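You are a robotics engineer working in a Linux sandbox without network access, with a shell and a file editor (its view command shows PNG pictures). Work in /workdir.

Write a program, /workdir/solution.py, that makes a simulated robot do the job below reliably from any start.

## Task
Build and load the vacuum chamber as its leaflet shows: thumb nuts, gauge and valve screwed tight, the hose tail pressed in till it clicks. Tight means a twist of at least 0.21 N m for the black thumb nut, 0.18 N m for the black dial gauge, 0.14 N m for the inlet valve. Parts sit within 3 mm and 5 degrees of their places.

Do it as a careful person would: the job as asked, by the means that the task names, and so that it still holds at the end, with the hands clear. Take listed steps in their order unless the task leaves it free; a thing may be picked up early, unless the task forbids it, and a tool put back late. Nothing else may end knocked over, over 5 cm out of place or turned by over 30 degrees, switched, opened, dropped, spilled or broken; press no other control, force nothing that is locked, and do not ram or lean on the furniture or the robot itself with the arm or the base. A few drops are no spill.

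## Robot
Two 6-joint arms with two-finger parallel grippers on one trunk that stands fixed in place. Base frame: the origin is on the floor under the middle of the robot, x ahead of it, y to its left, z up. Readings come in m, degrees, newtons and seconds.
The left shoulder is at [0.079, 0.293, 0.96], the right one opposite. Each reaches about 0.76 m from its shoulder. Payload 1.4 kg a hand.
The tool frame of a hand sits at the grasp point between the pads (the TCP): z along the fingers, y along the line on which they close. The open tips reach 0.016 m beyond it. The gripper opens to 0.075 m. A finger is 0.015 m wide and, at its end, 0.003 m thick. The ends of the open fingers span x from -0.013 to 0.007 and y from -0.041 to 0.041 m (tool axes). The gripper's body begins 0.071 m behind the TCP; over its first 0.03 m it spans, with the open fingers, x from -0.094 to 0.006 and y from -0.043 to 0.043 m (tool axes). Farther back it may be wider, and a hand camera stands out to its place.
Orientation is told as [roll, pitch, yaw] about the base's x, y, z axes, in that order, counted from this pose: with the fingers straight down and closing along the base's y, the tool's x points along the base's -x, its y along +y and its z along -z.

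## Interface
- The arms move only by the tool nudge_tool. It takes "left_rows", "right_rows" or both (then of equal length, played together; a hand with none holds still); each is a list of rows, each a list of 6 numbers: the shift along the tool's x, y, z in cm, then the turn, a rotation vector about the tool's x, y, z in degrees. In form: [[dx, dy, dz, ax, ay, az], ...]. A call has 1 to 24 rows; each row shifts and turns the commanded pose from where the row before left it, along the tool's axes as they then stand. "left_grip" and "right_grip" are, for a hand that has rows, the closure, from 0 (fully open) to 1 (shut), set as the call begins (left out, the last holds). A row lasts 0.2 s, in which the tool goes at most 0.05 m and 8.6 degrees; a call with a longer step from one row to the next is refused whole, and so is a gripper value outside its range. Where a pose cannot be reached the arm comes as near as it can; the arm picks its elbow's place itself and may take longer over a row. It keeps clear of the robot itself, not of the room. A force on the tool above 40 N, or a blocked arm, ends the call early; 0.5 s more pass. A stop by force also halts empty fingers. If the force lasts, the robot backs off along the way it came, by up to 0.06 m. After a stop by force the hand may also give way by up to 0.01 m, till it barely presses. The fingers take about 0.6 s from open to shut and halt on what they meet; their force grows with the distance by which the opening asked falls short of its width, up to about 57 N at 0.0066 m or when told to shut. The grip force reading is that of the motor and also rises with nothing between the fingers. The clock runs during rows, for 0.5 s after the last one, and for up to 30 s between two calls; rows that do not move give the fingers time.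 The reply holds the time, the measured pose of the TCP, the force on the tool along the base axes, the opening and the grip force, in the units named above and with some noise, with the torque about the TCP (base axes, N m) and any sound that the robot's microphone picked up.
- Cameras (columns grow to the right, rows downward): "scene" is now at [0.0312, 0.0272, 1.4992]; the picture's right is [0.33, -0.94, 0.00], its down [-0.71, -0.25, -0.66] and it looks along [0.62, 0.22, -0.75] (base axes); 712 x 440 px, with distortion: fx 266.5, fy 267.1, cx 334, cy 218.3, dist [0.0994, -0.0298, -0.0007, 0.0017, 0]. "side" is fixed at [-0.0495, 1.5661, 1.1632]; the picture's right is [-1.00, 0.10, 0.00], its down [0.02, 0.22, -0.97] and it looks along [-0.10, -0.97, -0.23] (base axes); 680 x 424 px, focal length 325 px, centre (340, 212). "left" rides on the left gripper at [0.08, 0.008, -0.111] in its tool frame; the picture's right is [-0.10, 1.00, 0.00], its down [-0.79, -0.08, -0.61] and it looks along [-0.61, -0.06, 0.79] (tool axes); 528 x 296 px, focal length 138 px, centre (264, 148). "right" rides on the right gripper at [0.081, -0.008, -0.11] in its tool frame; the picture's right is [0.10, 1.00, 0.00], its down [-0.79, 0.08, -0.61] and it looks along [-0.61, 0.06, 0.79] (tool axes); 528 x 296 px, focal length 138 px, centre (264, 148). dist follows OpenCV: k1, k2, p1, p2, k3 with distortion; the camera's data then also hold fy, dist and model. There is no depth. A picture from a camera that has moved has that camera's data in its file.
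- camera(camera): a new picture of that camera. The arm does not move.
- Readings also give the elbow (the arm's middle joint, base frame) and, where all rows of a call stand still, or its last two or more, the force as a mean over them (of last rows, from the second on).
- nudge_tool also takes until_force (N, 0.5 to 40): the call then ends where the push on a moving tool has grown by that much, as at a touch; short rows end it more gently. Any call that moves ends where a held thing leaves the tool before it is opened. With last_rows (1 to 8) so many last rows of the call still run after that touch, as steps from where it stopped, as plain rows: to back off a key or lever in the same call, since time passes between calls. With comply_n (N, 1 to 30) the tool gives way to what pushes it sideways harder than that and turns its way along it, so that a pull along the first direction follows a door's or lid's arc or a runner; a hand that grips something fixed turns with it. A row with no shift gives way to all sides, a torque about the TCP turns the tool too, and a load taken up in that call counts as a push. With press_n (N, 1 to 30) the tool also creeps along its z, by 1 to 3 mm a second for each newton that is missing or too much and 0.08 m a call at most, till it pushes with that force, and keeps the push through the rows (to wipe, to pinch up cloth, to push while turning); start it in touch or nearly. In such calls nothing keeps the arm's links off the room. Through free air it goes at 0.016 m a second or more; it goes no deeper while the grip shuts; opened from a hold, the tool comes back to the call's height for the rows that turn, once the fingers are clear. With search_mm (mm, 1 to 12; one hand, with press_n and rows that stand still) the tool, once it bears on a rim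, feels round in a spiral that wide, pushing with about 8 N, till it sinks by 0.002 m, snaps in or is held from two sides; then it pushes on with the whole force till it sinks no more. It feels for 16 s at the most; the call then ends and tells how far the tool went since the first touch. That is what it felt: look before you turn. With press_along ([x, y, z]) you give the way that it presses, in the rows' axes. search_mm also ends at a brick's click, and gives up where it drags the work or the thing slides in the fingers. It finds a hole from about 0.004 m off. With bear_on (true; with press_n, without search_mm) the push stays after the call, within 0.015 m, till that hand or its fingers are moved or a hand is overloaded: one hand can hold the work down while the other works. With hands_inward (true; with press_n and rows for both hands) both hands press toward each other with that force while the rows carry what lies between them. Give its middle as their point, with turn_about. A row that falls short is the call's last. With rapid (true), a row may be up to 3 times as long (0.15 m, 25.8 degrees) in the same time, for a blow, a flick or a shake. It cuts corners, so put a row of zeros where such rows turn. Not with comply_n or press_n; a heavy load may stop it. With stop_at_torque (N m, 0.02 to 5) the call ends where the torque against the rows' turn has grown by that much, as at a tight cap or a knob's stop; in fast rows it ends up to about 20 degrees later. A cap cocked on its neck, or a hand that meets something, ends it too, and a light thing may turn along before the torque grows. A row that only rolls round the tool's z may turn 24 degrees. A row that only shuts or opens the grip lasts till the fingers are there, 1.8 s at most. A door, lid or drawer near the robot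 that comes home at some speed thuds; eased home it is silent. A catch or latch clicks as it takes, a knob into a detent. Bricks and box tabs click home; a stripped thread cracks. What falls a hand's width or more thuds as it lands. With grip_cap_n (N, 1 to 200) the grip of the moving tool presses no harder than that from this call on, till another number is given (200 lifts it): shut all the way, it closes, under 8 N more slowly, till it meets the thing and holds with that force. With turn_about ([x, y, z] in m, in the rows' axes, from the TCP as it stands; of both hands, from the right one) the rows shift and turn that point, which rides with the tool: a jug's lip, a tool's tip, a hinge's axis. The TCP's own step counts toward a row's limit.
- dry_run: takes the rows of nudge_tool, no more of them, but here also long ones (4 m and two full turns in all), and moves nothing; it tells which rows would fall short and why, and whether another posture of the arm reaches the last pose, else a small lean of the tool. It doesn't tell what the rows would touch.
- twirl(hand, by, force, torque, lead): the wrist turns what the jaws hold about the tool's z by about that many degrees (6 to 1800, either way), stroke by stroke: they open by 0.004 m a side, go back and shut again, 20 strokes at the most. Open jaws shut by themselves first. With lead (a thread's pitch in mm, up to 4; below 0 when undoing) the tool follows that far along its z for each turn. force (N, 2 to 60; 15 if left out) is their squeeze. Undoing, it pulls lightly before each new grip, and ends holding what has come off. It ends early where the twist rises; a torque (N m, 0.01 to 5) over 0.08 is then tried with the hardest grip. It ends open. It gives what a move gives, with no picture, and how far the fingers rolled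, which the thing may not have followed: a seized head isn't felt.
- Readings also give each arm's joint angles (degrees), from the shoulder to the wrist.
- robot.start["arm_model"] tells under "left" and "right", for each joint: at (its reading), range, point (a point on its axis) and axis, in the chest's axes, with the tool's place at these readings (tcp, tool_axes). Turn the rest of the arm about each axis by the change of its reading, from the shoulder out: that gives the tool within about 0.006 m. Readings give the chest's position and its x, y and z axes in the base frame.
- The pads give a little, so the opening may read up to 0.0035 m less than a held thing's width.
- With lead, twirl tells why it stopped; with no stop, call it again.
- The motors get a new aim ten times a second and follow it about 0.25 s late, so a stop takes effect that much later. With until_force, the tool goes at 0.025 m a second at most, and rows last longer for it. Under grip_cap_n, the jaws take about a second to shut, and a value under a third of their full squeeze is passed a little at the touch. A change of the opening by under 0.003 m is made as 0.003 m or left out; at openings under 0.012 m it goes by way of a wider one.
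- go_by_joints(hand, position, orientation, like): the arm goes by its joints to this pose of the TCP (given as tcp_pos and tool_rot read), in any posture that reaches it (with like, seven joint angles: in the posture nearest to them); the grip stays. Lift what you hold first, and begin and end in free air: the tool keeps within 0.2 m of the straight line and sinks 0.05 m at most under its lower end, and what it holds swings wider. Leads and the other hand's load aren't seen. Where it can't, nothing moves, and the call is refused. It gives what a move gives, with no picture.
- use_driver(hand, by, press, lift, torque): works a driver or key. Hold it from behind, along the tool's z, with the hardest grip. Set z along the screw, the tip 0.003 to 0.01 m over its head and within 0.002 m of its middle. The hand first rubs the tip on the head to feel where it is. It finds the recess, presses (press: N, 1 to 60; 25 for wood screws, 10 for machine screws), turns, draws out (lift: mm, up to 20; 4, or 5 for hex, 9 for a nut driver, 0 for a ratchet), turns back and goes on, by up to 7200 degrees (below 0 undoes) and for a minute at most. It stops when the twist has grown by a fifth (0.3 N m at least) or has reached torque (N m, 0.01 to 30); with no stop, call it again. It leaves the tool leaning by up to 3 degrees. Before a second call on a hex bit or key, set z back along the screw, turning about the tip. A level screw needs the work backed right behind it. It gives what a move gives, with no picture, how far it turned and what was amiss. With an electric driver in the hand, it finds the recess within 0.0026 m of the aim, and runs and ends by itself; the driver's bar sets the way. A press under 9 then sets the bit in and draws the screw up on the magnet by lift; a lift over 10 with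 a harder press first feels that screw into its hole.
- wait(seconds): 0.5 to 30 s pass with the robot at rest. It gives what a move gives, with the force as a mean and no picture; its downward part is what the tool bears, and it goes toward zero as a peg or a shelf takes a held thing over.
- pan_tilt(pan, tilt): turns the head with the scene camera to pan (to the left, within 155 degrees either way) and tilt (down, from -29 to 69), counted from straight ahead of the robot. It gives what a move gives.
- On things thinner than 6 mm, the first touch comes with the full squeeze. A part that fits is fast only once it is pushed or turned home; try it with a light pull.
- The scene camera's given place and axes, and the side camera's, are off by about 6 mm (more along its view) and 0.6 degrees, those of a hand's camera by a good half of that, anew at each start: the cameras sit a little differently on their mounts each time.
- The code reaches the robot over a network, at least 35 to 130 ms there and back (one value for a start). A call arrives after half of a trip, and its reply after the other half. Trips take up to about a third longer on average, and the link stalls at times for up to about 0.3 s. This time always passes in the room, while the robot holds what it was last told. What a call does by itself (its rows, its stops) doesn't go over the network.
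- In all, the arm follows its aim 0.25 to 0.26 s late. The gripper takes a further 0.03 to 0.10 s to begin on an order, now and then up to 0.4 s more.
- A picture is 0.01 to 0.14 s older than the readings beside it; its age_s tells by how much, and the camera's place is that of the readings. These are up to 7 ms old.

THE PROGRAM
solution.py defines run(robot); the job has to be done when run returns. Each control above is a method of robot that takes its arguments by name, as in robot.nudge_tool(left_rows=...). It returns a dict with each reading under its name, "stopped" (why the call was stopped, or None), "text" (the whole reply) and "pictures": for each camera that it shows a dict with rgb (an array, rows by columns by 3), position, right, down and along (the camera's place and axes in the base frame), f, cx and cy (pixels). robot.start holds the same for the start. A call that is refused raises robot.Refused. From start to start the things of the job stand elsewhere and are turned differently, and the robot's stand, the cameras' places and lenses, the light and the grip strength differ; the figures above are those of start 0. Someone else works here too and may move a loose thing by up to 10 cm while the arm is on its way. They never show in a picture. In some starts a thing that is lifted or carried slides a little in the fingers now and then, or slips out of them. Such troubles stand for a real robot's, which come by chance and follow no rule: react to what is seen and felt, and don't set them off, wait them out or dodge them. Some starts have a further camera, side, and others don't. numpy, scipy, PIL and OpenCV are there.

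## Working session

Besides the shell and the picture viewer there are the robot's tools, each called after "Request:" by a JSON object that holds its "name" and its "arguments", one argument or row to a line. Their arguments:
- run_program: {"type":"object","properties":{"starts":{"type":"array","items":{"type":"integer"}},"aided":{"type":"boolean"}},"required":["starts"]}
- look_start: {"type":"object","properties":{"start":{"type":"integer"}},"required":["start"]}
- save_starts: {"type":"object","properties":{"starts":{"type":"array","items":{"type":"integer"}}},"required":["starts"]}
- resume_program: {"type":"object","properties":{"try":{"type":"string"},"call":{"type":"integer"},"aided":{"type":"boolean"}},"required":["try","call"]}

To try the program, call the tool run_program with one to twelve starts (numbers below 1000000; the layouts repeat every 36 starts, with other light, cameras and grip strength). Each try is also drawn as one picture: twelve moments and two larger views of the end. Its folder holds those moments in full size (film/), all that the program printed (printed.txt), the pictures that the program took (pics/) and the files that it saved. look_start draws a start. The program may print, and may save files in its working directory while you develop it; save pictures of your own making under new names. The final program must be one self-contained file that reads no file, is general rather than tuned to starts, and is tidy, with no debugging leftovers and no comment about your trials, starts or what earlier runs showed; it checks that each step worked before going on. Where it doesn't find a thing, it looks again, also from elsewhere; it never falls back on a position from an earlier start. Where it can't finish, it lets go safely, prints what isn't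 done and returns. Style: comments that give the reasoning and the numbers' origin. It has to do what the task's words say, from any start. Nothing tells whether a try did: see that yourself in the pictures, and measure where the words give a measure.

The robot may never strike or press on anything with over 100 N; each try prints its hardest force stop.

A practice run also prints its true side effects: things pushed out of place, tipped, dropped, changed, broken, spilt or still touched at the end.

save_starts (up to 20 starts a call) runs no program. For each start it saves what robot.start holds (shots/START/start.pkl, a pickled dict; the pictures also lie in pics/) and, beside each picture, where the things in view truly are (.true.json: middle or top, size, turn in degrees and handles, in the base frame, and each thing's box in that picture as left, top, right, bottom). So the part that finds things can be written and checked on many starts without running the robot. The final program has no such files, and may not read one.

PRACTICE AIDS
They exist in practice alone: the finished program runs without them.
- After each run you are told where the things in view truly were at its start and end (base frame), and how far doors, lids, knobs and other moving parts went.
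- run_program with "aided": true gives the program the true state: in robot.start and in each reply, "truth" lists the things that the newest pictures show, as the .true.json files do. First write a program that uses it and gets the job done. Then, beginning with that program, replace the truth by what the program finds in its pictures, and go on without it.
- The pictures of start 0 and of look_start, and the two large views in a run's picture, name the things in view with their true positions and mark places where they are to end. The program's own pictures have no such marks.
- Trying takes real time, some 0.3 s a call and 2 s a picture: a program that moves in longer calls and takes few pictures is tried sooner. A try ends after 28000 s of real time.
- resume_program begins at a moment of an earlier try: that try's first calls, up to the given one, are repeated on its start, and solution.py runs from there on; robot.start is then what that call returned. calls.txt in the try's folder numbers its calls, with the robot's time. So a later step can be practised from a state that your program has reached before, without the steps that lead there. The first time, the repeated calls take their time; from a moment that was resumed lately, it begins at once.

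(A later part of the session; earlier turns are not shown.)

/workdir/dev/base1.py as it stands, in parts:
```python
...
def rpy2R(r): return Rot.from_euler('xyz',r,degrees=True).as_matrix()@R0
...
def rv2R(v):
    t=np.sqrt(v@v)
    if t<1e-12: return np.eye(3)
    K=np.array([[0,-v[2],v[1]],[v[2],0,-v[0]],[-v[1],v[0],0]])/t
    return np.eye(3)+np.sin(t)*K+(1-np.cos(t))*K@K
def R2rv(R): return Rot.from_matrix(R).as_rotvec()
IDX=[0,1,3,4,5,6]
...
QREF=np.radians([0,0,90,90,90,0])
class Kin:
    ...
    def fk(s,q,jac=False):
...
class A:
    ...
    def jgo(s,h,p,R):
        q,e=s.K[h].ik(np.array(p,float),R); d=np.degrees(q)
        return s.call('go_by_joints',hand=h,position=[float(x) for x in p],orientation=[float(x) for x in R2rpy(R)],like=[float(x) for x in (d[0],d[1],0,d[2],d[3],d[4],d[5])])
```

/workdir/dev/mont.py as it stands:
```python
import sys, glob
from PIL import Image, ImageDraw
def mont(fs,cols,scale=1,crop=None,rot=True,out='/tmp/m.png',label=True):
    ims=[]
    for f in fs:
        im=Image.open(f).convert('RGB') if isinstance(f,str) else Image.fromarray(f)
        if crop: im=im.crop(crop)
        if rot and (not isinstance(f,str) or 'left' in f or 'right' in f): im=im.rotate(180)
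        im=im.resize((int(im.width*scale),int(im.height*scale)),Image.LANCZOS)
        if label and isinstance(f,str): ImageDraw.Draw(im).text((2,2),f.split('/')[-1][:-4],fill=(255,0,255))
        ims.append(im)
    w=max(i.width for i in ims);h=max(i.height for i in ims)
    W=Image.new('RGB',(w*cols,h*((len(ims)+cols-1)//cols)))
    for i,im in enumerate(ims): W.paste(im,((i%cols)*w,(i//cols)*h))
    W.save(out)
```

View /tmp/m.png

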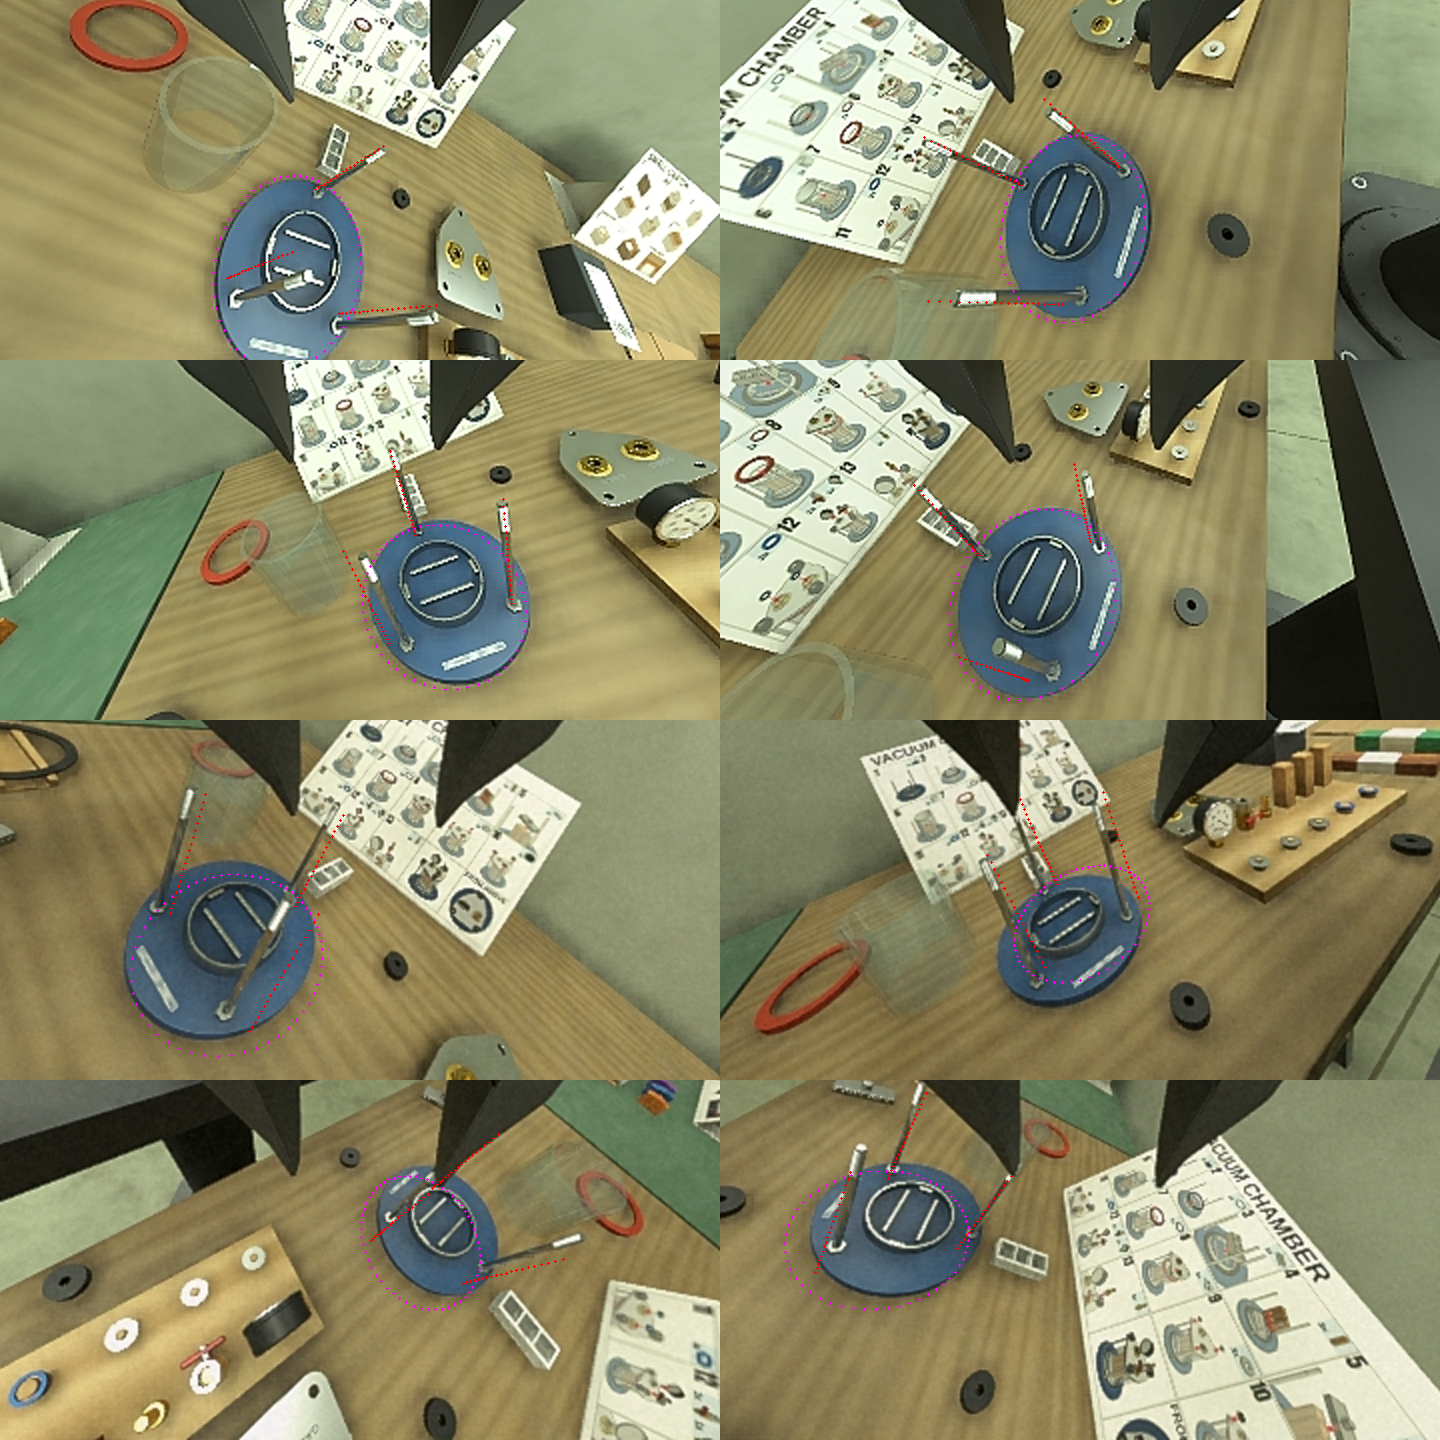

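```bash
cd /workdir; cat > dev/vis.py <<'EOF'
import numpy as np, cv2
from base1 import *
def T_(R=None,p=(0,0,0)):
    T=np.eye(4)
    if R is not None: T[:3,:3]=R
    T[:3,3]=p; return T
def inv(T): return T_(T[:3,:3].T,-T[:3,:3].T@T[:3,3])
def app(T,X): return X@T[:3,:3].T+T[:3,3]
def Rz(a): return rv2R(np.array([0,0,a]))
def flat(x,y,z,yaw=0): return T_(Rz(yaw),(x,y,z))
class Cyl:
    def __init__(s,r,z0,z1,at=(0,0),hole=0,frame=None,edges='tbs',clear=False,tag=''):
        s.r,s.z0,s.z1,s.hole,s.e,s.clear,s.tag=r,z0,z1,hole,edges,clear,tag
        s.T=T_(p=(at[0],at[1],0)) if frame is None else frame
    def edges(s,eye,n=None):
        out=[]; e=app(inv(s.T),eye)
        for key,r,z in (('t',s.r,s.z1),('b',s.r,s.z0),('T',s.hole,s.z1),('B',s.hole,s.z0)):
            if key in s.e and r>0:
                m=int(np.clip(round(r*200)*16,16,160)); a=np.arange(m)*2*np.pi/m; c,sn=np.cos(a),np.sin(a)
                out.append((np.c_[r*c,r*sn,np.full(m,z)],np.c_[-sn,c,0*c]))
        if 's' in s.e:
            d=np.hypot(e[0],e[1]); m=max(3,int(round((s.z1-s.z0)*100))*4); z=s.z0+(np.arange(m)+.5)/m*(s.z1-s.z0)
            for g in (1,-1):
                a=np.arctan2(e[1],e[0])+g*np.arccos(min(1,s.r/d))
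                out.append((np.c_[np.full(m,s.r*np.cos(a)),np.full(m,s.r*np.sin(a)),z],np.tile([0,0,float(g)],(m,1))))
        return [(app(s.T,X),D@s.T[:3,:3].T) for X,D in out]
    def depth(s,X,eye):
        Ti=inv(s.T); X=app(Ti,X); D=app(Ti,eye)-X; L=np.linalg.norm(D,axis=1); D=D/L[:,None]
        dz=np.where(np.abs(D[:,2])<1e-9,1e-9,D[:,2]); ta,tb=(s.z0-X[:,2])/dz,(s.z1-X[:,2])/dz
        lo,hi=np.maximum(np.minimum(ta,tb),0),np.minimum(np.maximum(ta,tb),L)
        a=D[:,0]**2+D[:,1]**2+1e-12; b=X[:,0]*D[:,0]+X[:,1]*D[:,1]; c=X[:,0]**2+X[:,1]**2
        def chord(r):
            w=np.sqrt(np.maximum(b*b-a*(c-r*r),0))
            return np.maximum(np.minimum(hi,(-b+w)/a)-np.maximum(lo,(-b-w)/a),0)
        return chord(s.r-2e-5)-(chord(s.hole+2e-5) if s.hole else 0)
class Prism:
    def __init__(s,pts,z0,z1,edges='tbs',clear=False,tag=''):
        s.p=np.array(pts,float); s.z0,s.z1,s.e,s.clear,s.tag=z0,z1,edges,clear,tag
    def edges(s,eye):
        out=[]
        def seg(a,b):
            L=np.linalg.norm(b-a); m=max(2,int(round(L*100))*4); out.append((a+np.outer((np.arange(m)+.5)/m,b-a),np.tile((b-a)/L,(m,1))))
        for a,b in zip(s.p,np.roll(s.p,-1,0)):
            if 't' in s.e: seg(np.r_[a,s.z1],np.r_[b,s.z1])
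            if 'b' in s.e: seg(np.r_[a,s.z0],np.r_[b,s.z0])
            if 's' in s.e: seg(np.r_[a,s.z0],np.r_[a,s.z1])
        return out
    def depth(s,X,eye):
        e=np.roll(s.p,-1,0)-s.p; n=np.c_[e[:,1],-e[:,0]]/np.linalg.norm(e,axis=1)[:,None]
        N=np.r_[np.c_[n,np.zeros(len(n))],[[0,0,1],[0,0,-1]]]; d=np.r_[(n*s.p).sum(1),s.z1,-s.z0]-2e-5
        D=eye-X; L=np.linalg.norm(D,axis=1); k=(D/L[:,None])@N.T; k=np.where(np.abs(k)<1e-9,1e-9,k); t=(d-X@N.T)/k
        return np.maximum(np.minimum(np.where(k>0,t,9).min(1),L)-np.maximum(np.where(k<0,t,-9).max(1),0),0)
def Box(x0,x1,y0,y1,z0,z1,**k): return Prism([(x0,y0),(x1,y0),(x1,y1),(x0,y1)],z0,z1,**k)
def Ngon(n,r,z0,z1,at=(0,0),a0=0,**k):
    a=a0+np.arange(n)*2*np.pi/n; return Prism(np.c_[at[0]+r*np.cos(a),at[1]+r*np.sin(a)],z0,z1,**k)
def outline(model,eye):
    cs=[c for s in model for c in s.edges(eye)]
    X=np.vstack([c[0] for c in cs]); D=np.vstack([c[1] for c in cs]); ids=np.concatenate([np.full(len(c[0]),i) for i,c in enumerate(cs)])
    return X,D,ids
def hidden(model,X,eye):
    h=np.zeros(len(X),bool)
    for s in model:
        if not s.clear: h|=s.depth(X,eye)>2e-4
    return h
class View:
    def __init__(s,p,hand=None,state=None):
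        s.rgb=p['rgb']; s.f=p['f']; s.c=np.array([p['cx'],p['cy']])-0.5
        s.T=T_(np.array([p['right'],p['down'],p['along']]).T,p['position']); u,_,vt=np.linalg.svd(s.T[:3,:3]); s.T[:3,:3]=u@vt; s.T0=s.T.copy()
        f=s.rgb.astype(np.float32); y=f.mean(2)
        s.img=cv2.GaussianBlur(np.dstack([y,1.0*(f[...,0]-f[...,1]),1.0*(f[...,2]-y)]),(0,0),0.5)
        s.gx=cv2.Scharr(s.img,-1,1,0)/32; s.gy=cv2.Scharr(s.img,-1,0,1)/32
        s.free=np.ones(y.shape,np.uint8); s.hand=hand; s.state=state
        if hand:
            dark=(f.max(2)<75)&(np.ptp(f,axis=2)<22); dark[:125]=0; dark[:,:150]=0; dark[:,378:]=0; dark[200:,150:378]=1
            s.free=1-cv2.dilate(cv2.morphologyEx(dark.astype(np.uint8),cv2.MORPH_CLOSE,np.ones((5,5))),np.ones((5,5)))
    def proj(s,Xc): return Xc[...,:2]/np.maximum(Xc[...,2:],1e-3)*s.f+s.c
    def ok(s,uv):
        h,w=s.free.shape; i=np.round(uv).astype(int); g=(i[...,0]>2)&(i[...,0]<w-3)&(i[...,1]>2)&(i[...,1]<h-3)
        return g&(s.free[np.clip(i[...,1],0,h-1),np.clip(i[...,0],0,w-1)]>0)
def sample(img,uv): return cv2.remap(img,uv[...,0].astype(np.float32),uv[...,1].astype(np.float32),cv2.INTER_CUBIC,borderMode=cv2.BORDER_REPLICATE)
def visible(v,model,To,others=()):
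    Tc=inv(v.T)@To; eye=inv(Tc)[:3,3]; X,D,ids=outline(model,eye); Xc=app(Tc,X); uv=v.proj(Xc)
    g=~hidden(model,X,eye)&(Xc[:,2]>.02)&v.ok(uv)
    for m,T in others:
        Tm=inv(T)@To; g&=~hidden(m,app(Tm,X),app(Tm,eye))
    t=v.proj(app(Tc,X+1e-4*D))-uv; tl=np.linalg.norm(t,axis=1)+1e-12; n=np.c_[t[:,1],-t[:,0]]/tl[:,None]
    return X,uv,n,ids,g
def measure(v,uv,n,ids,reach,floor=3.0):
    off=np.arange(-reach-.5,reach+.75,.25); P=uv[:,None]+off[None,:,None]*n[:,None]
    G=sample(v.gx,P)*n[:,None,:1]+sample(v.gy,P)*n[:,None,1:]; S=G.copy(); cnt=np.ones(len(uv))
    for k in (1,2):
        near=((ids[k:]==ids[:-k])&(np.linalg.norm(uv[k:]-uv[:-k],axis=1)<8))
        S[k:]+=G[:-k]*near[:,None,None]; S[:-k]+=G[k:]*near[:,None,None]; cnt[k:]+=near; cnt[:-k]+=near
    M=np.linalg.norm(S,axis=2)/cnt[:,None]
    pk=(M[:,1:-1]>=M[:,:-2])&(M[:,1:-1]>M[:,2:]); sc=pk*np.sqrt(M[:,1:-1])*np.exp(-.5*(off[1:-1]/(.7*reach))**2)
    j=sc.argmax(1)+1; i=np.arange(len(uv)); a,b,c=M[i,j-1],M[i,j],M[i,j+1]
    d=off[j]+.25*.5*(a-c)/np.minimum(a-2*b+c,-1e-6)
    w=np.where(sc.max(1)>0,np.clip((b-floor)/(3*floor),0,1),0)
    return np.where(w>0,d,0),w
def shift_search(v,uv,n,rad,cap=15):
    s=np.arange(-rad,rad+1); sh=np.stack(np.meshgrid(s,s),-1).reshape(-1,2); P=np.round(uv[:,None]+sh[None]).astype(int)
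    h,w=v.free.shape; x=np.clip(P[...,0],0,w-1); y=np.clip(P[...,1],0,h-1)
    gx,gy=v.gx[y,x],v.gy[y,x]; a=np.linalg.norm(gx*n[:,None,:1]+gy*n[:,None,1:],axis=2); b=np.linalg.norm(gx*n[:,None,1:]-gy*n[:,None,:1],axis=2)
    sc=(np.clip(a-b,0,cap)*v.free[y,x]).mean(0); k=sc.argmax(); return sh[k],sc[k]
def delta(x): return T_(rv2R(x[3:]),x[:3])
def fit_pose(v,model,To,reaches=(5,4,3,2,1.5,1.5),sig=(.02,.02,.02,.1,.1,.1),others=()):
    T0=To.copy()
    for reach in reaches:
        X,uv,n,ids,g=visible(v,model,To,others); X,uv,n,ids=X[g],uv[g],n[g],ids[g]
        d,w=measure(v,uv,n,ids,reach); Tc=inv(v.T)@To
        J=np.stack([((v.proj(app(Tc@delta(1e-5*e),X))-uv)*n).sum(1)/1e-5 for e in np.eye(6)],1)
        E=inv(To)@T0; pr=np.r_[E[:3,3],R2rv(E[:3,:3])]; W=np.diag(1/np.array(sig)**2); x=np.zeros(6)
        for it in range(6):
            r=d-J@x; ww=w/(1+(r/(reach*.3))**2)**2
            x=np.linalg.solve(J.T@(J*ww[:,None])+W,J.T@(ww*d)+W@pr)
        To=To@delta(x)
    return To,float(np.mean((np.abs(r)<.7)*w)),np.sqrt((ww*r*r).sum()/ww.sum())
def draw(v,items,scale=3,box=None,rot=True):
    im=cv2.resize(v.rgb,None,fx=scale,fy=scale,interpolation=cv2.INTER_CUBIC); U=[]
    for m,T in items:
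        X,uv,n,ids,g=visible(v,m,T,[o for o in items if o[0] is not m]); U.append(uv[g])
        for u in (uv[g]+.5)*scale-.5: cv2.circle(im,(int(round(u[0])),int(round(u[1]))),0 if scale<5 else 1,(255,0,255),-1)
    if box is not None:
        U=np.vstack(U); c=(U.min(0)+U.max(0))/2 if len(U) else v.c; x0=int(np.clip(c[0]*scale-box/2,0,im.shape[1]-box)); y0=int(np.clip(c[1]*scale-box/2,0,im.shape[0]-box)); im=im[y0:y0+box,x0:x0+box]
    return np.ascontiguousarray(im)
def load(run):
    L=pickle.load(open(f'runs/{run}/log.pkl','rb'))
    return L,[View(l['pics'][l['args']['camera']],l['args']['camera'],l['state']) for l in L if l['name']=='camera' and l['args']['camera'] in ('left','right')]
def shape_fit(views,poses,make,P,free,reach=1.5,iters=4,fixpose=False):
    """joint fit of shape parameters and one pose per view"""
    for it in range(iters):
        nf=len(free); H=np.zeros((nf,nf)); bb=np.zeros(nf); st=[]; m=make(P); ms=[make({**P,k:P[k]+2e-6}) for k in free]; ss=0;sw=0
        for v,To in zip(views,poses):
            X,uv,n,ids,g=visible(v,m,To); Tc=inv(v.T)@To; eye=inv(Tc)[:3,3]
            Js=[]
            for mm in ms:
                X2=outline(mm,eye)[0]; Js.append(((v.proj(app(Tc,X2))-uv)*n).sum(1)[g]/2e-6 if len(X2)==len(X) else np.zeros(g.sum()))
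            Js=np.stack(Js,1); X,uv,n,ids=X[g],uv[g],n[g],ids[g]; d,w=measure(v,uv,n,ids,reach); w=w/(1+(d/(reach*.45))**2)**2
            J=np.stack([((v.proj(app(Tc@delta(1e-5*e),X))-uv)*n).sum(1)/1e-5 for e in np.eye(6)],1)
            A=np.linalg.inv(J.T@(J*w[:,None])+np.eye(6)*(1e12 if fixpose else 100)); B=J.T@(Js*w[:,None]); c=J.T@(w*d)
            H+=Js.T@(Js*w[:,None])-B.T@A@B; bb+=Js.T@(w*d)-B.T@A@c; st.append((A,B,c)); ss+=(w*d*d).sum(); sw+=w.sum()
        x=np.linalg.solve(H+np.eye(nf)*1e5,bb)
        P={**P,**{k:P[k]+dx for k,dx in zip(free,x)}}; poses=[To@delta(A@(c-B@x)) for To,(A,B,c) in zip(poses,st)]
    print({k:round(float(P[k])*1000,2) for k in free},'rms',round(np.sqrt(ss/sw),3))
    return P,poses
EOF
cat > dev/c2.py <<'EOF'
import sys; sys.path.insert(0,'dev')
from vis import *
from mont import mont
def make(P):
    m=[Cyl(P['R'],0,P['h']),Cyl(P['sr'],P['h'],P['sh'],hole=P['si'],edges='tbT')]
    for k in 'abc':
        at=(P[k+'x'],P[k+'y']); m+=[Cyl(P['rr'],P['h']+.007,P['top'],at,edges='ts')]
    return m
P=dict(R=.088,h=.012,sr=.047,si=.044,sh=.024,rr=.004,top=.16,ax=0,ay=.076,bx=.066,by=-.038,cx=-.058,cy=-.049)
L,V=load('006_start1'); To=flat(.426,.148,.74,np.radians(-89))
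V=V[:22]; poses=[]
for v in V:
    X,uv,n,ids,g=visible(v,make(P)[:2],To); sh,sc=shift_search(v,uv[g],n[g],14)
    Xc=app(inv(v.T),To[:3,3]); T=To.copy(); T[:3,3]+=v.T[:3,:2]@sh*Xc[2]/v.f
    T,q,rms=fit_pose(v,make(P),T,reaches=(6,6,5,4,3,2,2),sig=(.01,.01,.01,.03,.03,.03)); poses.append(T)
for reach in (4,3,2,1.5):
    P,poses=shape_fit(V,poses,make,P,[k for k in P if k not in ('R','ax')],reach)
pickle.dump(P,open('/tmp/P.pkl','wb'))
mont([draw(v,[(make(P),T)],4,480) for v,T in list(zip(V,poses))[:6]],3,1)
EOF
time python3 dev/c2.py
```

```text
{'h': 10.44, 'sr': 44.81, 'si': 44.58, 'sh': 19.24, 'rr': 3.12, 'top': 158.07, 'ay': 74.48, 'bx': 63.05, 'by': -40.18, 'cx': -57.71, 'cy': -47.21} rms 0.517
{'h': 11.09, 'sr': 44.88, 'si': 45.07, 'sh': 19.47, 'rr': 3.08, 'top': 157.47, 'ay': 74.71, 'bx': 62.29, 'by': -41.04, 'cx': -57.99, 'cy': -46.92} rms 0.443
{'h': 10.29, 'sr': 44.98, 'si': 45.2, 'sh': 19.31, 'rr': 3.13, 'top': 156.6, 'ay': 74.81, 'bx': 62.08, 'by': -41.42, 'cx': -57.88, 'cy': -46.87} rms 0.334
{'h': 9.95, 'sr': 45.05, 'si': 45.24, 'sh': 19.15, 'rr': 3.19, 'top': 156.06, 'ay': 74.9, 'bx': 61.78, 'by': -41.78, 'cx': -57.7, 'cy': -46.92} rms 0.276
real	0m8.774s
user	0m8.285s
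sys	0m0.513s
```

View /tmp/m.png

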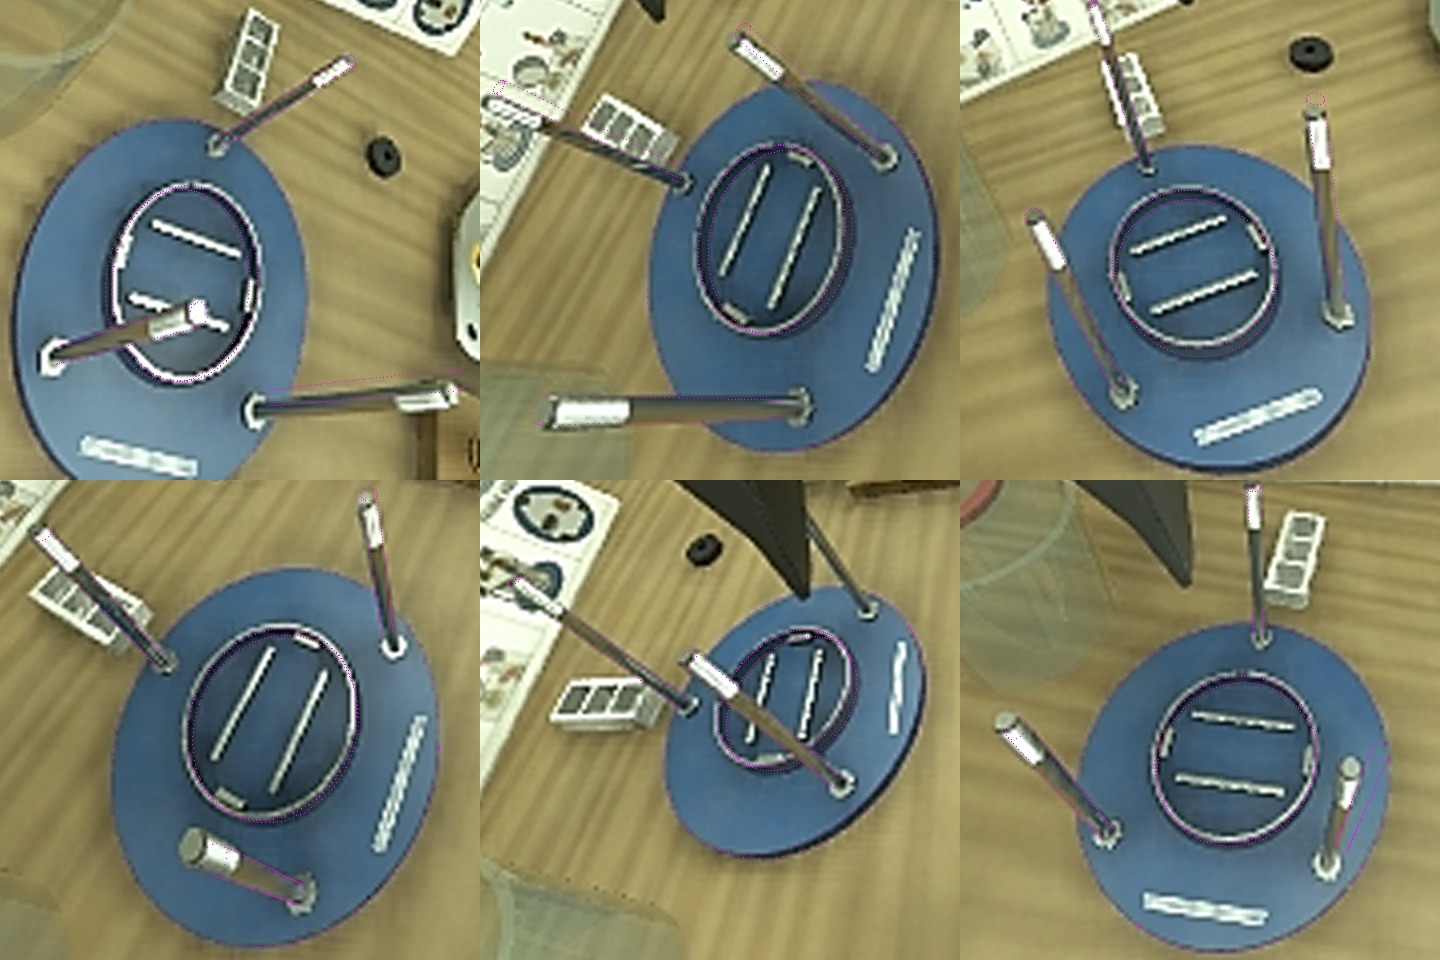

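```bash
cd /workdir; cat > dev/ba.py <<'EOF'
import sys; sys.path.insert(0,'dev')
from vis import *
import scipy.sparse as sp, scipy.sparse.linalg as spl
def feats(v):
    """SIFT on a view rectified to look straight down, and on the plain view"""
    out=[];des=[]; g=cv2.cvtColor(v.rgb,cv2.COLOR_RGB2GRAY); sift=cv2.SIFT_create(1200,contrastThreshold=.02)
    K=np.array([[v.f,0,v.c[0]],[0,v.f,v.c[1]],[0,0,1]])
    for z in ([0,0,-1.],[.84,.1,-.53],None):
        if z is None: H=np.array([[2,0,.5],[0,2,.5],[0,0,1.]]); size=(1056,592)
        else:
            z=np.array(z)/np.linalg.norm(z); x=np.cross(z,[1,0,1.]); x/=np.linalg.norm(x); Rv=np.array([x,np.cross(z,x),z])
            H=np.array([[260,0,450],[0,260,450],[0,0,1.]])@Rv@v.T[:3,:3]@np.linalg.inv(K); size=(900,900)
        im=cv2.warpPerspective(g,H,size,flags=cv2.INTER_CUBIC); m=cv2.erode(cv2.warpPerspective(v.free*255,H,size),np.ones((13,13)))
        k,d=sift.detectAndCompute(im,m)
        if not k: continue
        u=np.c_[np.array([a.pt for a in k])-.25,np.ones(len(k))]@np.linalg.inv(H).T; ok=u[:,2]>0; out.append((u[:,:2]/u[:,2:])[ok]); des.append(d[ok])
    d=np.vstack(des); d=np.sqrt(d/d.sum(1,keepdims=True)); return np.vstack(out),d.astype(np.float32)
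def rays(v,uv): d=np.c_[(uv-v.c)/v.f,np.ones(len(uv))]@v.T[:3,:3].T; return d/np.linalg.norm(d,axis=1)[:,None]
def pair_tri(a,b,ua,ub):
    da,db=rays(a,ua),rays(b,ub); w=b.T[:3,3]-a.T[:3,3]; c=(da*db).sum(1); den=1-c*c+1e-9
    s=(da@w-c*(db@w))/den; t=(c*(da@w)-db@w)/den; Pa=a.T[:3,3]+da*s[:,None]; Pb=b.T[:3,3]+db*t[:,None]
    return (Pa+Pb)/2,np.linalg.norm(Pa-Pb,axis=1)/np.maximum(s+t,1e-3)*2,np.minimum(s,t),np.arccos(np.clip(c,-1,1))
def bundle(V,tols=(.12,.05,.02,.01,.006),verbose=True):
    F=[feats(v) for v in V]; M=[]
    for i in range(len(V)):
        for j in range(i+1,len(V)):
            S=F[i][1]@F[j][1].T; a=S.argmax(1); b=S.argmax(0); k=np.where((b[a]==np.arange(len(a)))&(S.max(1)>.93))[0]
            if len(k)>=6: M.append((i,j,F[i][0][k],F[j][0][a[k]]))
    n=len(V)
    for tol in tols:
      for it in range(4):
        H=np.zeros((6*n,6*n)); g=np.zeros(6*n); tot=0; ss=0; cnt=np.zeros(n)
        for i,j,ua,ub in M:
            a,b=V[i],V[j]; X,e,dep,ang=pair_tri(a,b,ua,ub); k=(e<tol)&(dep>.06)&(dep<.9)&(ang>.08)&(X[:,2]>.7)&(X[:,2]<1.05)
            if k.sum()<5: continue
            X=X[k]; da,db=rays(a,ua[k]),rays(b,ub[k]); N=np.cross(da,db); N/=np.linalg.norm(N,axis=1)[:,None]
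            ra,rb=X-a.T[:3,3],X-b.T[:3,3]; sc=1/np.sqrt((ra**2).sum(1)+(rb**2).sum(1))
            r=N@(b.T[:3,3]-a.T[:3,3])*sc; J=np.c_[-N,-np.cross(ra,N),N,np.cross(rb,N)]*sc[:,None]
            w=1/(1+(r/(tol/4))**2)**2/.003**2; idx=np.r_[6*i:6*i+6,6*j:6*j+6]
            H[np.ix_(idx,idx)]+=J.T@(J*w[:,None]); g[idx]-=J.T@(w*r); tot+=k.sum(); ss+=(r*r).sum(); cnt[i]+=k.sum(); cnt[j]+=k.sum()
        W=1/np.array([.01]*3+[.06]*3)**2
        for i,v in enumerate(V):
            H[6*i:6*i+6,6*i:6*i+6]+=np.diag(W); g[6*i:6*i+6]+=W*np.r_[v.T0[:3,3]-v.T[:3,3],R2rv(v.T0[:3,:3]@v.T[:3,:3].T)]
        x=np.linalg.solve(H,g).reshape(n,6)
        for v,d in zip(V,x): v.T=T_(rv2R(d[3:])@v.T[:3,:3],v.T[:3,3]+d[:3])
      if verbose: print(tol,tot,round(np.sqrt(ss/tot)*138,3),'px',int(cnt.min()))
    return cnt
def ortho(V,To,z,ext,res=.00025,centre=(0,0),mode='median'):
    xs=np.arange(-ext,ext,res); X=np.stack(np.meshgrid(xs+centre[0],-xs+centre[1]),-1); X=np.dstack([X,np.full(X.shape[:2],z)]); out=[]
    for k,v in enumerate(V):
        T=To[k] if isinstance(To,list) else To
        uv=v.proj(app(inv(v.T)@T,X)); im=sample(v.rgb,uv).astype(np.float32); im[~v.ok(uv)]=np.nan; out.append(im)
    import warnings; warnings.simplefilter('ignore')
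    return np.nan_to_num((np.nanmedian if mode=='median' else np.nanmean)(out,0)).clip(0,255).astype(np.uint8)
if __name__=='__main__':
    for run in sys.argv[1:]:
        L,V=load(run); cnt=bundle(V); print(cnt)
        pickle.dump(([v.T for v in V],cnt),open(f'runs/{run}/ba.pkl','wb'))
EOF
time python3 dev/ba.py 006_start1 006_start5
```

```text
Traceback (most recent call last):
  File "/workdir/dev/ba.py", line 57, in <module>
    L,V=load(run); cnt=bundle(V); print(cnt)
                       ~~~~~~^^^
  File "/workdir/dev/ba.py", line 46, in bundle
    if verbose: print(tol,tot,round(np.sqrt(ss/tot)*138,3),'px',int(cnt.min()))
                                            ~~^~~~
ZeroDivisionError: division by zero

real	0m38.558s
user	0m57.468s
sys	0m5.202s
```

```bash
cd /workdir; cat > /tmp/d.py <<'EOF'
import sys; sys.path.insert(0,'dev')
from ba import *
L,V=load('006_start1'); V=V[:6]
F=[feats(v) for v in V]; print([len(f[0]) for f in F])
for i,j in ((1,3),(0,2),(2,5)):
    S=F[i][1]@F[j][1].T; a=S.argmax(1); b=S.argmax(0); k=np.where((b[a]==np.arange(len(a)))&(S.max(1)>.93))[0]
    X,e,dep,ang=pair_tri(V[i],V[j],F[i][0][k],F[j][0][a[k]]); print(len(k),np.percentile(e,[10,30,50,70]),np.percentile(X[:,2],[10,50,90]),np.median(dep),np.median(ang))
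EOF
python3 /tmp/d.py
```

```text
[2459, 2526, 2799, 2574, 2473, 2623]
551 [0.0013 0.0034 0.0059 0.0312] [0.7586 0.8581 1.0074] 0.44626797540947516 0.1918633054661063
264 [0.0146 0.0209 0.0524 0.2718] [0.7219 0.834  1.1603] 0.37022844875744476 0.3962310471433774
343 [0.002  0.0064 0.0172 0.1227] [0.7693 0.8205 1.0778] 0.3343742543181022 0.25578167891930514
```

```bash
cd /workdir; python3 - <<'EOF'
s=open('dev/ba.py').read()
s=s.replace("r=N@(b.T[:3,3]-a.T[:3,3])*sc; J=","r=N@(b.T[:3,3]-a.T[:3,3])*sc; N=np.cross(ra,rb); N/=np.linalg.norm(N,axis=1)[:,None]; J=")
s=s.replace("(X[:,2]<1.05)","(X[:,2]<1.15)")
open('dev/ba.py','w').write(s)
EOF
time python3 dev/ba.py 006_start1 006_start5
cat > dev/c3.py <<'EOF'
import sys; sys.path.insert(0,'dev')
from vis import *
run=sys.argv[1]
L,V=load(run); Ts,cnt=pickle.load(open(f'runs/{run}/ba.pkl','rb'))
for v,T,c in list(zip(V,Ts,cnt))[::2]:
    h=v.hand; Tt=T_(rpy2R(v.state[h+'_tool_rot']),v.state[h+'_tcp_pos']); Tt2=T@inv(v.T0)@Tt; E=inv(Tt)@Tt2
    print(h[0],np.array(v.state[h+'_joint angles'])[IDX],'dp w',np.round(1000*(Tt2[:3,3]-Tt[:3,3]),1),'rot tool',np.round(np.degrees(R2rv(E[:3,:3])),1),int(c))
EOF
python3 dev/c3.py 006_start1
```

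```text
0.12 125446 3.113 px 2463
0.05 109423 1.132 px 1813
0.02 98750 0.441 px 1324
0.01 92298 0.253 px 1098
0.006 87057 0.181 px 891
[3321. 5422. 3284. 5309. 5144. 2423. 3599. 4750. 2738. 1987. 5153. 5522. 3859. 3258. 6134. 3569. 5290. 2648. 3648. 4219. 4160. 4503. 5257. 3578. 3006. 6208.
 1693. 3110. 2794. 5687. 1226. 5464. 2041.  891. 3134. 3427. 4836. 6699. 5667. 3853. 3455. 4483. 3405. 4260.]
0.12 126313 2.474 px 2124
0.05 116028 0.888 px 1739
0.02 109423 0.38 px 1503
0.01 104444 0.237 px 1328
0.006 99493 0.175 px 1180
[3643. 4214. 5890. 5612. 5362. 6504. 6625. 1915. 7461. 6104. 5082. 4589. 3579. 3319. 4838. 5661. 2091. 5151. 3095. 7261. 3448. 5045. 3513. 5009. 3521. 2832.
 6376. 1180. 4012. 4344. 3016. 2786. 6826. 6183. 3021. 3832. 2251. 3786. 5168. 3562. 5345. 7248. 4217. 4469.]
l [-8.7 22.5 75.  72.8 55.4 12.9] dp w [-6.8  7.4  3.4] rot tool [-0.  -1.6  1.2] 3321
l [ 33.7   4.8  93.1  66.  115.2  25.2] dp w [-4.3  5.1  1.6] rot tool [-1.6 -0.2  1.2] 3284
l [ 35.1 -20.8 129.4  54.8  94.7 -45.9] dp w [-1.5 -0.6  0.6] rot tool [-1.   0.9  1.3] 5144
l [  8.6  -0.8 107.7  42.2  91.9 -45.9] dp w [-4.9  2.6  4.3] rot tool [-1.   0.2  1.4] 3599
l [19.4 24.8 71.3 81.8 92.7 53.3] dp w [-4.5  6.3  2.2] rot tool [-0.2 -1.1  0.6] 2738
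l [  6.4  -9.9 104.8  70.1  65.4 -71.2] dp w [-3.   0.   2.9] rot tool [-1.6  0.4  1.5] 5153
l [26.1 20.7 69.1 76.1 89.4 62.3] dp w [-5.4  4.7  0.3] rot tool [-0.6 -1.3  1.3] 3859
l [ 39.  -12.2 113.2  65.6 104.3 110.8] dp w [-6.4  1.9 -1.6] rot tool [-0.2 -1.4  1.1] 6134
l [ 42.7   5.1  94.5  56.2 121.7  86.2] dp w [-4.5  5.1 -2.1] rot tool [-1.1 -1.5  1.8] 5290
l [ 50.4  12.6 100.7  55.3 124.1   1.7] dp w [-0.2  3.8  1. ] rot tool [-1.6  1.   1.5] 3648
l [ 14.9  44.5  47.3  70.7  99.5 102.1] dp w [-6.8  8.8  3.3] rot tool [ 0.1 -0.6  0.9] 4160
r [ 60.1  54.   27.8  79.  123.6  17.9] dp w [ 1.5 -1.8 -2.4] rot tool [ 1.   1.  -1.3] 5257
r [ 53.3  17.3  87.4  58.   93.9 -82. ] dp w [  0.6 -10.2  -4.5] rot tool [-2.1  1.  -0.1] 3006
r [47.4 29.  69.5 68.1 85.8 54.1] dp w [ 8.3 -5.3 -1.5] rot tool [2.6 0.7 0.5] 1693
r [56.3 27.6 80.  38.1 92.5 39.2] dp w [ 4.8 -5.8 -5.2] rot tool [2.2 1.8 0. ] 2794
r [ 64.8  48.5  34.9  76.8  97.2 -76.2] dp w [  0.4 -11.4  -4.3] rot tool [-2.   1.5 -0.3] 1226
r [ 52.5  29.8  72.2  50.9  90.3 -87. ] dp w [-1.1 -8.6 -6. ] rot tool [-2.2  0.5  0.1] 2041
r [ 54.4  37.5  65.5  38.1  98.8 -87.9] dp w [ 0.3 -7.7 -8.8] rot tool [-2.3  0.2 -0.3] 3134
r [ 50.1  47.4  42.8  69.7 104.2  11.9] dp w [ 2.7 -2.9 -0.8] rot tool [ 1.   2.  -0.2] 4836
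r [43.2 25.5 70.1 48.7 95.8 95.9] dp w [ 4.9 -2.4 -4.8] rot tool [ 2.5 -0.4 -0.3] 5667
r [ 59.4  38.8  52.6  72.6 113.5  49.2] dp w [ 4.6 -2.7 -1.1] rot tool [ 1.8  0.6 -0.7] 3455
r [31.1 40.3 55.6 64.4 82.  15.5] dp w [ 4.1 -0.1  0.9] rot tool [1.2 2.1 0.8] 3405
real	1m17.165s
user	1m54.503s
sys	0m5.828s
```

```bash
cd /workdir; cat > dev/c4.py <<'EOF'
import sys; sys.path.insert(0,'dev')
from vis import *
from scipy.optimize import least_squares
def grav(K,q):
    p,R,J,ps=K.fk(q,True); A=J[3:].T
    coms=[(1,(ps[1]+ps[2])/2,1.4),(2,(ps[2]+ps[3])/2,1.0),(3,(ps[3]+ps[4])/2,.45),(4,ps[5],.4),(5,p+R@[-.044,0,-.1],.6),(5,p+R@[.06,0,-.11],.12)]
    return np.array([sum(A[j]@np.cross(c-ps[j],[0,0,-9.8*m]) for l,c,m in coms if l>=j) for j in range(6)])
def data(run):
    L,V=load(run); Ts,cnt=pickle.load(open(f'runs/{run}/ba.pkl','rb')); D=[]; prev={}
    cmds=[l['args']['like'] for l in L[1:] if l['name']=='go_by_joints' and l['args']['position'][0]!=0.2]
    for v,T,c in zip(V,Ts,cmds):
        h=v.hand; K=Kin(h); Tt=T_(rpy2R(v.state[h+'_tool_rot']),v.state[h+'_tcp_pos']); q=np.radians(np.array(v.state[h+'_joint angles'])[IDX])
        D.append(dict(h=h,K=K,q=q,T=T,T0=v.T0,Tt=Tt,mount=inv(Tt)@v.T0,tau=grav(K,q),lag=np.radians(np.array(c)[IDX])-q,dirn=np.sign(q-prev.get(h,q)))); prev[h]=q
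    return D
def fit(D,feat,names,show=False):
    nf=feat(D[0]).shape[1]
    def res(x,raw=False):
        G=delta(x[:6]); sc=1+x[6]; r=[]
        for d in D:
            o=7+(0 if d['h']=='left' else 6+nf); dq=feat(d)@x[o+6:o+6+nf]
            p0,Ra=d['K'].fk(d['q']); p1,Rb=d['K'].fk(d['q']+dq[:6]); T=T_(Rb,p1)@inv(T_(Ra,p0))@d['T0']@delta(x[o:o+6])
            c=np.array([.45,0,.9]); Tm=T_(G[:3,:3]@d['T'][:3,:3],G[:3,:3]@(d['T'][:3,3]-c)*sc+c+G[:3,3])
            r.append(np.r_[(Tm[:3,3]-T[:3,3])*1000,np.degrees(R2rv(Tm[:3,:3]@T[:3,:3].T))])
        if raw: return np.array(r)
        return np.r_[(np.array(r)*[1,1,1,4,4,4]).ravel(),x*3]
    s=least_squares(res,np.zeros(7+2*(6+nf))); r=res(s.x,True)
    print(names,'rms',np.round(np.sqrt((r**2).mean(0)),2))
    if show:
        print(' gauge',np.round(s.x[:3]*1000,1),np.round(np.degrees(s.x[3:6]),2),round(s.x[6],4))
        for o in (7,13+nf): print(' mount',np.round(s.x[o:o+3]*1000,1),np.round(np.degrees(s.x[o+3:o+6]),2),'\n',np.round(np.degrees(s.x[o+6:o+6+nf]).reshape(-1,6),2))
    return s.x,r
if __name__=='__main__':
  for run in sys.argv[1:]:
    D=data(run); I=np.eye(6)
    print('lag deg',np.round(np.degrees(np.mean([d['lag']*d['dirn'] for d in D],0)),2),np.round(np.degrees(np.std([d['lag']*d['dirn'] for d in D],0)),2),'mean',np.round(np.degrees(np.mean([d['lag'] for d in D],0)),2))
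    fit(D,lambda d:I,'offset',True)
    fit(D,lambda d:np.c_[I,np.diag(d['tau'])],'+tau',True)
    fit(D,lambda d:np.c_[I,np.diag(d['tau']),np.diag(np.tanh(d['tau']/.05))],'+tau+sign',True)
    fit(D,lambda d:np.c_[I,np.diag(d['tau']),np.diag(d['dirn'])],'+tau+dir')
    fit(D,lambda d:np.c_[I,np.diag(d['tau']),np.diag(d['q']-QREF)],'+tau+gain')
EOF
time python3 dev/c4.py 006_start1 006_start5
```

```text
lag deg [0.09 1.12 0.92 1.18 0.82 0.76] [0.24 0.48 0.45 0.42 0.3  0.21] mean [-0.05  0.01  0.04 -0.19 -0.   -0.07]
offset rms [0.59 0.69 0.59 0.19 0.17 0.16]
 gauge [ -8.7 -14.8  -6.1] [-0.75  1.67 -2.53] 0.0029
 mount [-3.6  0.3  0. ] [ 0.02  1.49 -1.56] 
 [[ 1.06  0.9  -0.19  0.2  -0.58 -4.28]]
 mount [ 0.1  4.2 -2.5] [ 0.07  0.9  -1.33] 
 [[-1.35  0.93  0.18  2.97  0.15  3.11]]
+tau rms [0.56 0.69 0.49 0.14 0.1  0.15]
 gauge [ -9.1 -14.6  -8.6] [-0.75  1.96 -2.51] 0.0034
 mount [-2.3 -0.2  0.3] [ 0.07  1.14 -1.09] 
 [[ 0.99  1.01 -0.98  0.07 -0.69 -3.7 ]
 [-0.    0.01  0.16  0.28  0.59 -0.49]]
 mount [ 5.   3.5 -1.7] [ 0.18 -0.49  0.46] 
 [[-1.38  1.42 -0.69  2.86  0.09  0.86]
 [ 0.   -0.04  0.15  0.29  2.29  0.48]]
+tau+sign rms [0.56 0.68 0.48 0.14 0.1  0.15]
 gauge [ -9.2 -14.7  -8.6] [-0.74  1.96 -2.53] 0.0034
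 mount [-3.4 -0.1  0.3] [ 0.07  1.47 -1.51] 
 [[ 1.    0.51 -0.49  0.04 -0.69 -4.25]
 [ 0.    0.01  0.16  0.26  0.81 -3.31]
 [ 0.    0.51 -0.49  0.04 -0.05  0.2 ]]
 mount [ 7.2  3.6 -1.6] [ 0.19 -1.12  1.27] 
 [[-1.38  0.7  -0.28  1.42  0.09 -0.15]
 [-0.   -0.04  0.13  0.31  1.26 -1.74]
 [ 0.    0.7  -0.28  1.42  0.17  0.16]]
+tau+dir rms [0.56 0.63 0.34 0.1  0.07 0.12]
+tau+gain rms [0.53 0.69 0.47 0.13 0.1  0.14]
lag deg [0.09 1.25 0.98 1.13 0.96 0.72] [0.31 0.5  0.41 0.45 0.32 0.21] mean [ 0.05 -0.05 -0.1  -0.16  0.08 -0.09]
offset rms [0.79 0.81 0.57 0.17 0.12 0.19]
 gauge [ -4.4 -10.5  -4.8] [-1.22  0.86 -0.95] -0.0021
 mount [-6.6  0.6  1.2] [ 0.3   0.24 -0.66] 
 [[ 0.41  0.57  0.32 -0.58 -1.13 -0.87]]
 mount [-10.5   1.7  -1.6] [-0.03  3.38 -4.22] 
 [[-0.49  0.54  0.37  1.51  1.75  6.32]]
+tau rms [0.75 0.78 0.57 0.11 0.09 0.17]
 gauge [ -4.8 -10.3  -7. ] [-1.16  1.08 -0.96] -0.0026
 mount [-0.3 -0.4  1.6] [ 0.34 -1.51  1.64] 
 [[ 0.39  0.71  0.44 -0.81 -1.19  2.  ]
 [-0.   -0.   -0.02  0.49  0.84  0.96]]
 mount [-4.9  0.6 -0.9] [-0.02  1.81 -2.2 ] 
 [[-0.52  0.74  0.26  1.27  1.63  3.78]
 [-0.   -0.02  0.03  0.41  0.98  1.53]]
+tau+sign rms [0.75 0.79 0.56 0.11 0.09 0.16]
 gauge [ -4.7 -10.3  -7. ] [-1.16  1.07 -0.95] -0.0026
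 mount [ 0.2 -0.4  1.6] [ 0.34 -1.64  1.82] 
 [[ 0.38  0.37  0.22 -3.23 -1.19  2.22]
 [-0.   -0.   -0.02  0.45  1.1  -0.5 ]
 [ 0.    0.37  0.22  2.43 -0.06  0.11]]
 mount [-5.6  0.6 -0.9] [-0.    1.99 -2.44] 
 [[-0.52  0.39  0.07  2.43  1.64  4.05]
 [ 0.   -0.02  0.05  0.41  0.49 -6.19]
 [-0.    0.39  0.07 -1.19  0.09  0.56]]
+tau+dir rms [0.66 0.75 0.41 0.06 0.06 0.15]
+tau+gain rms [0.73 0.78 0.56 0.1  0.08 0.17]
real	0m33.701s
user	0m36.680s
sys	0m0.244s
```

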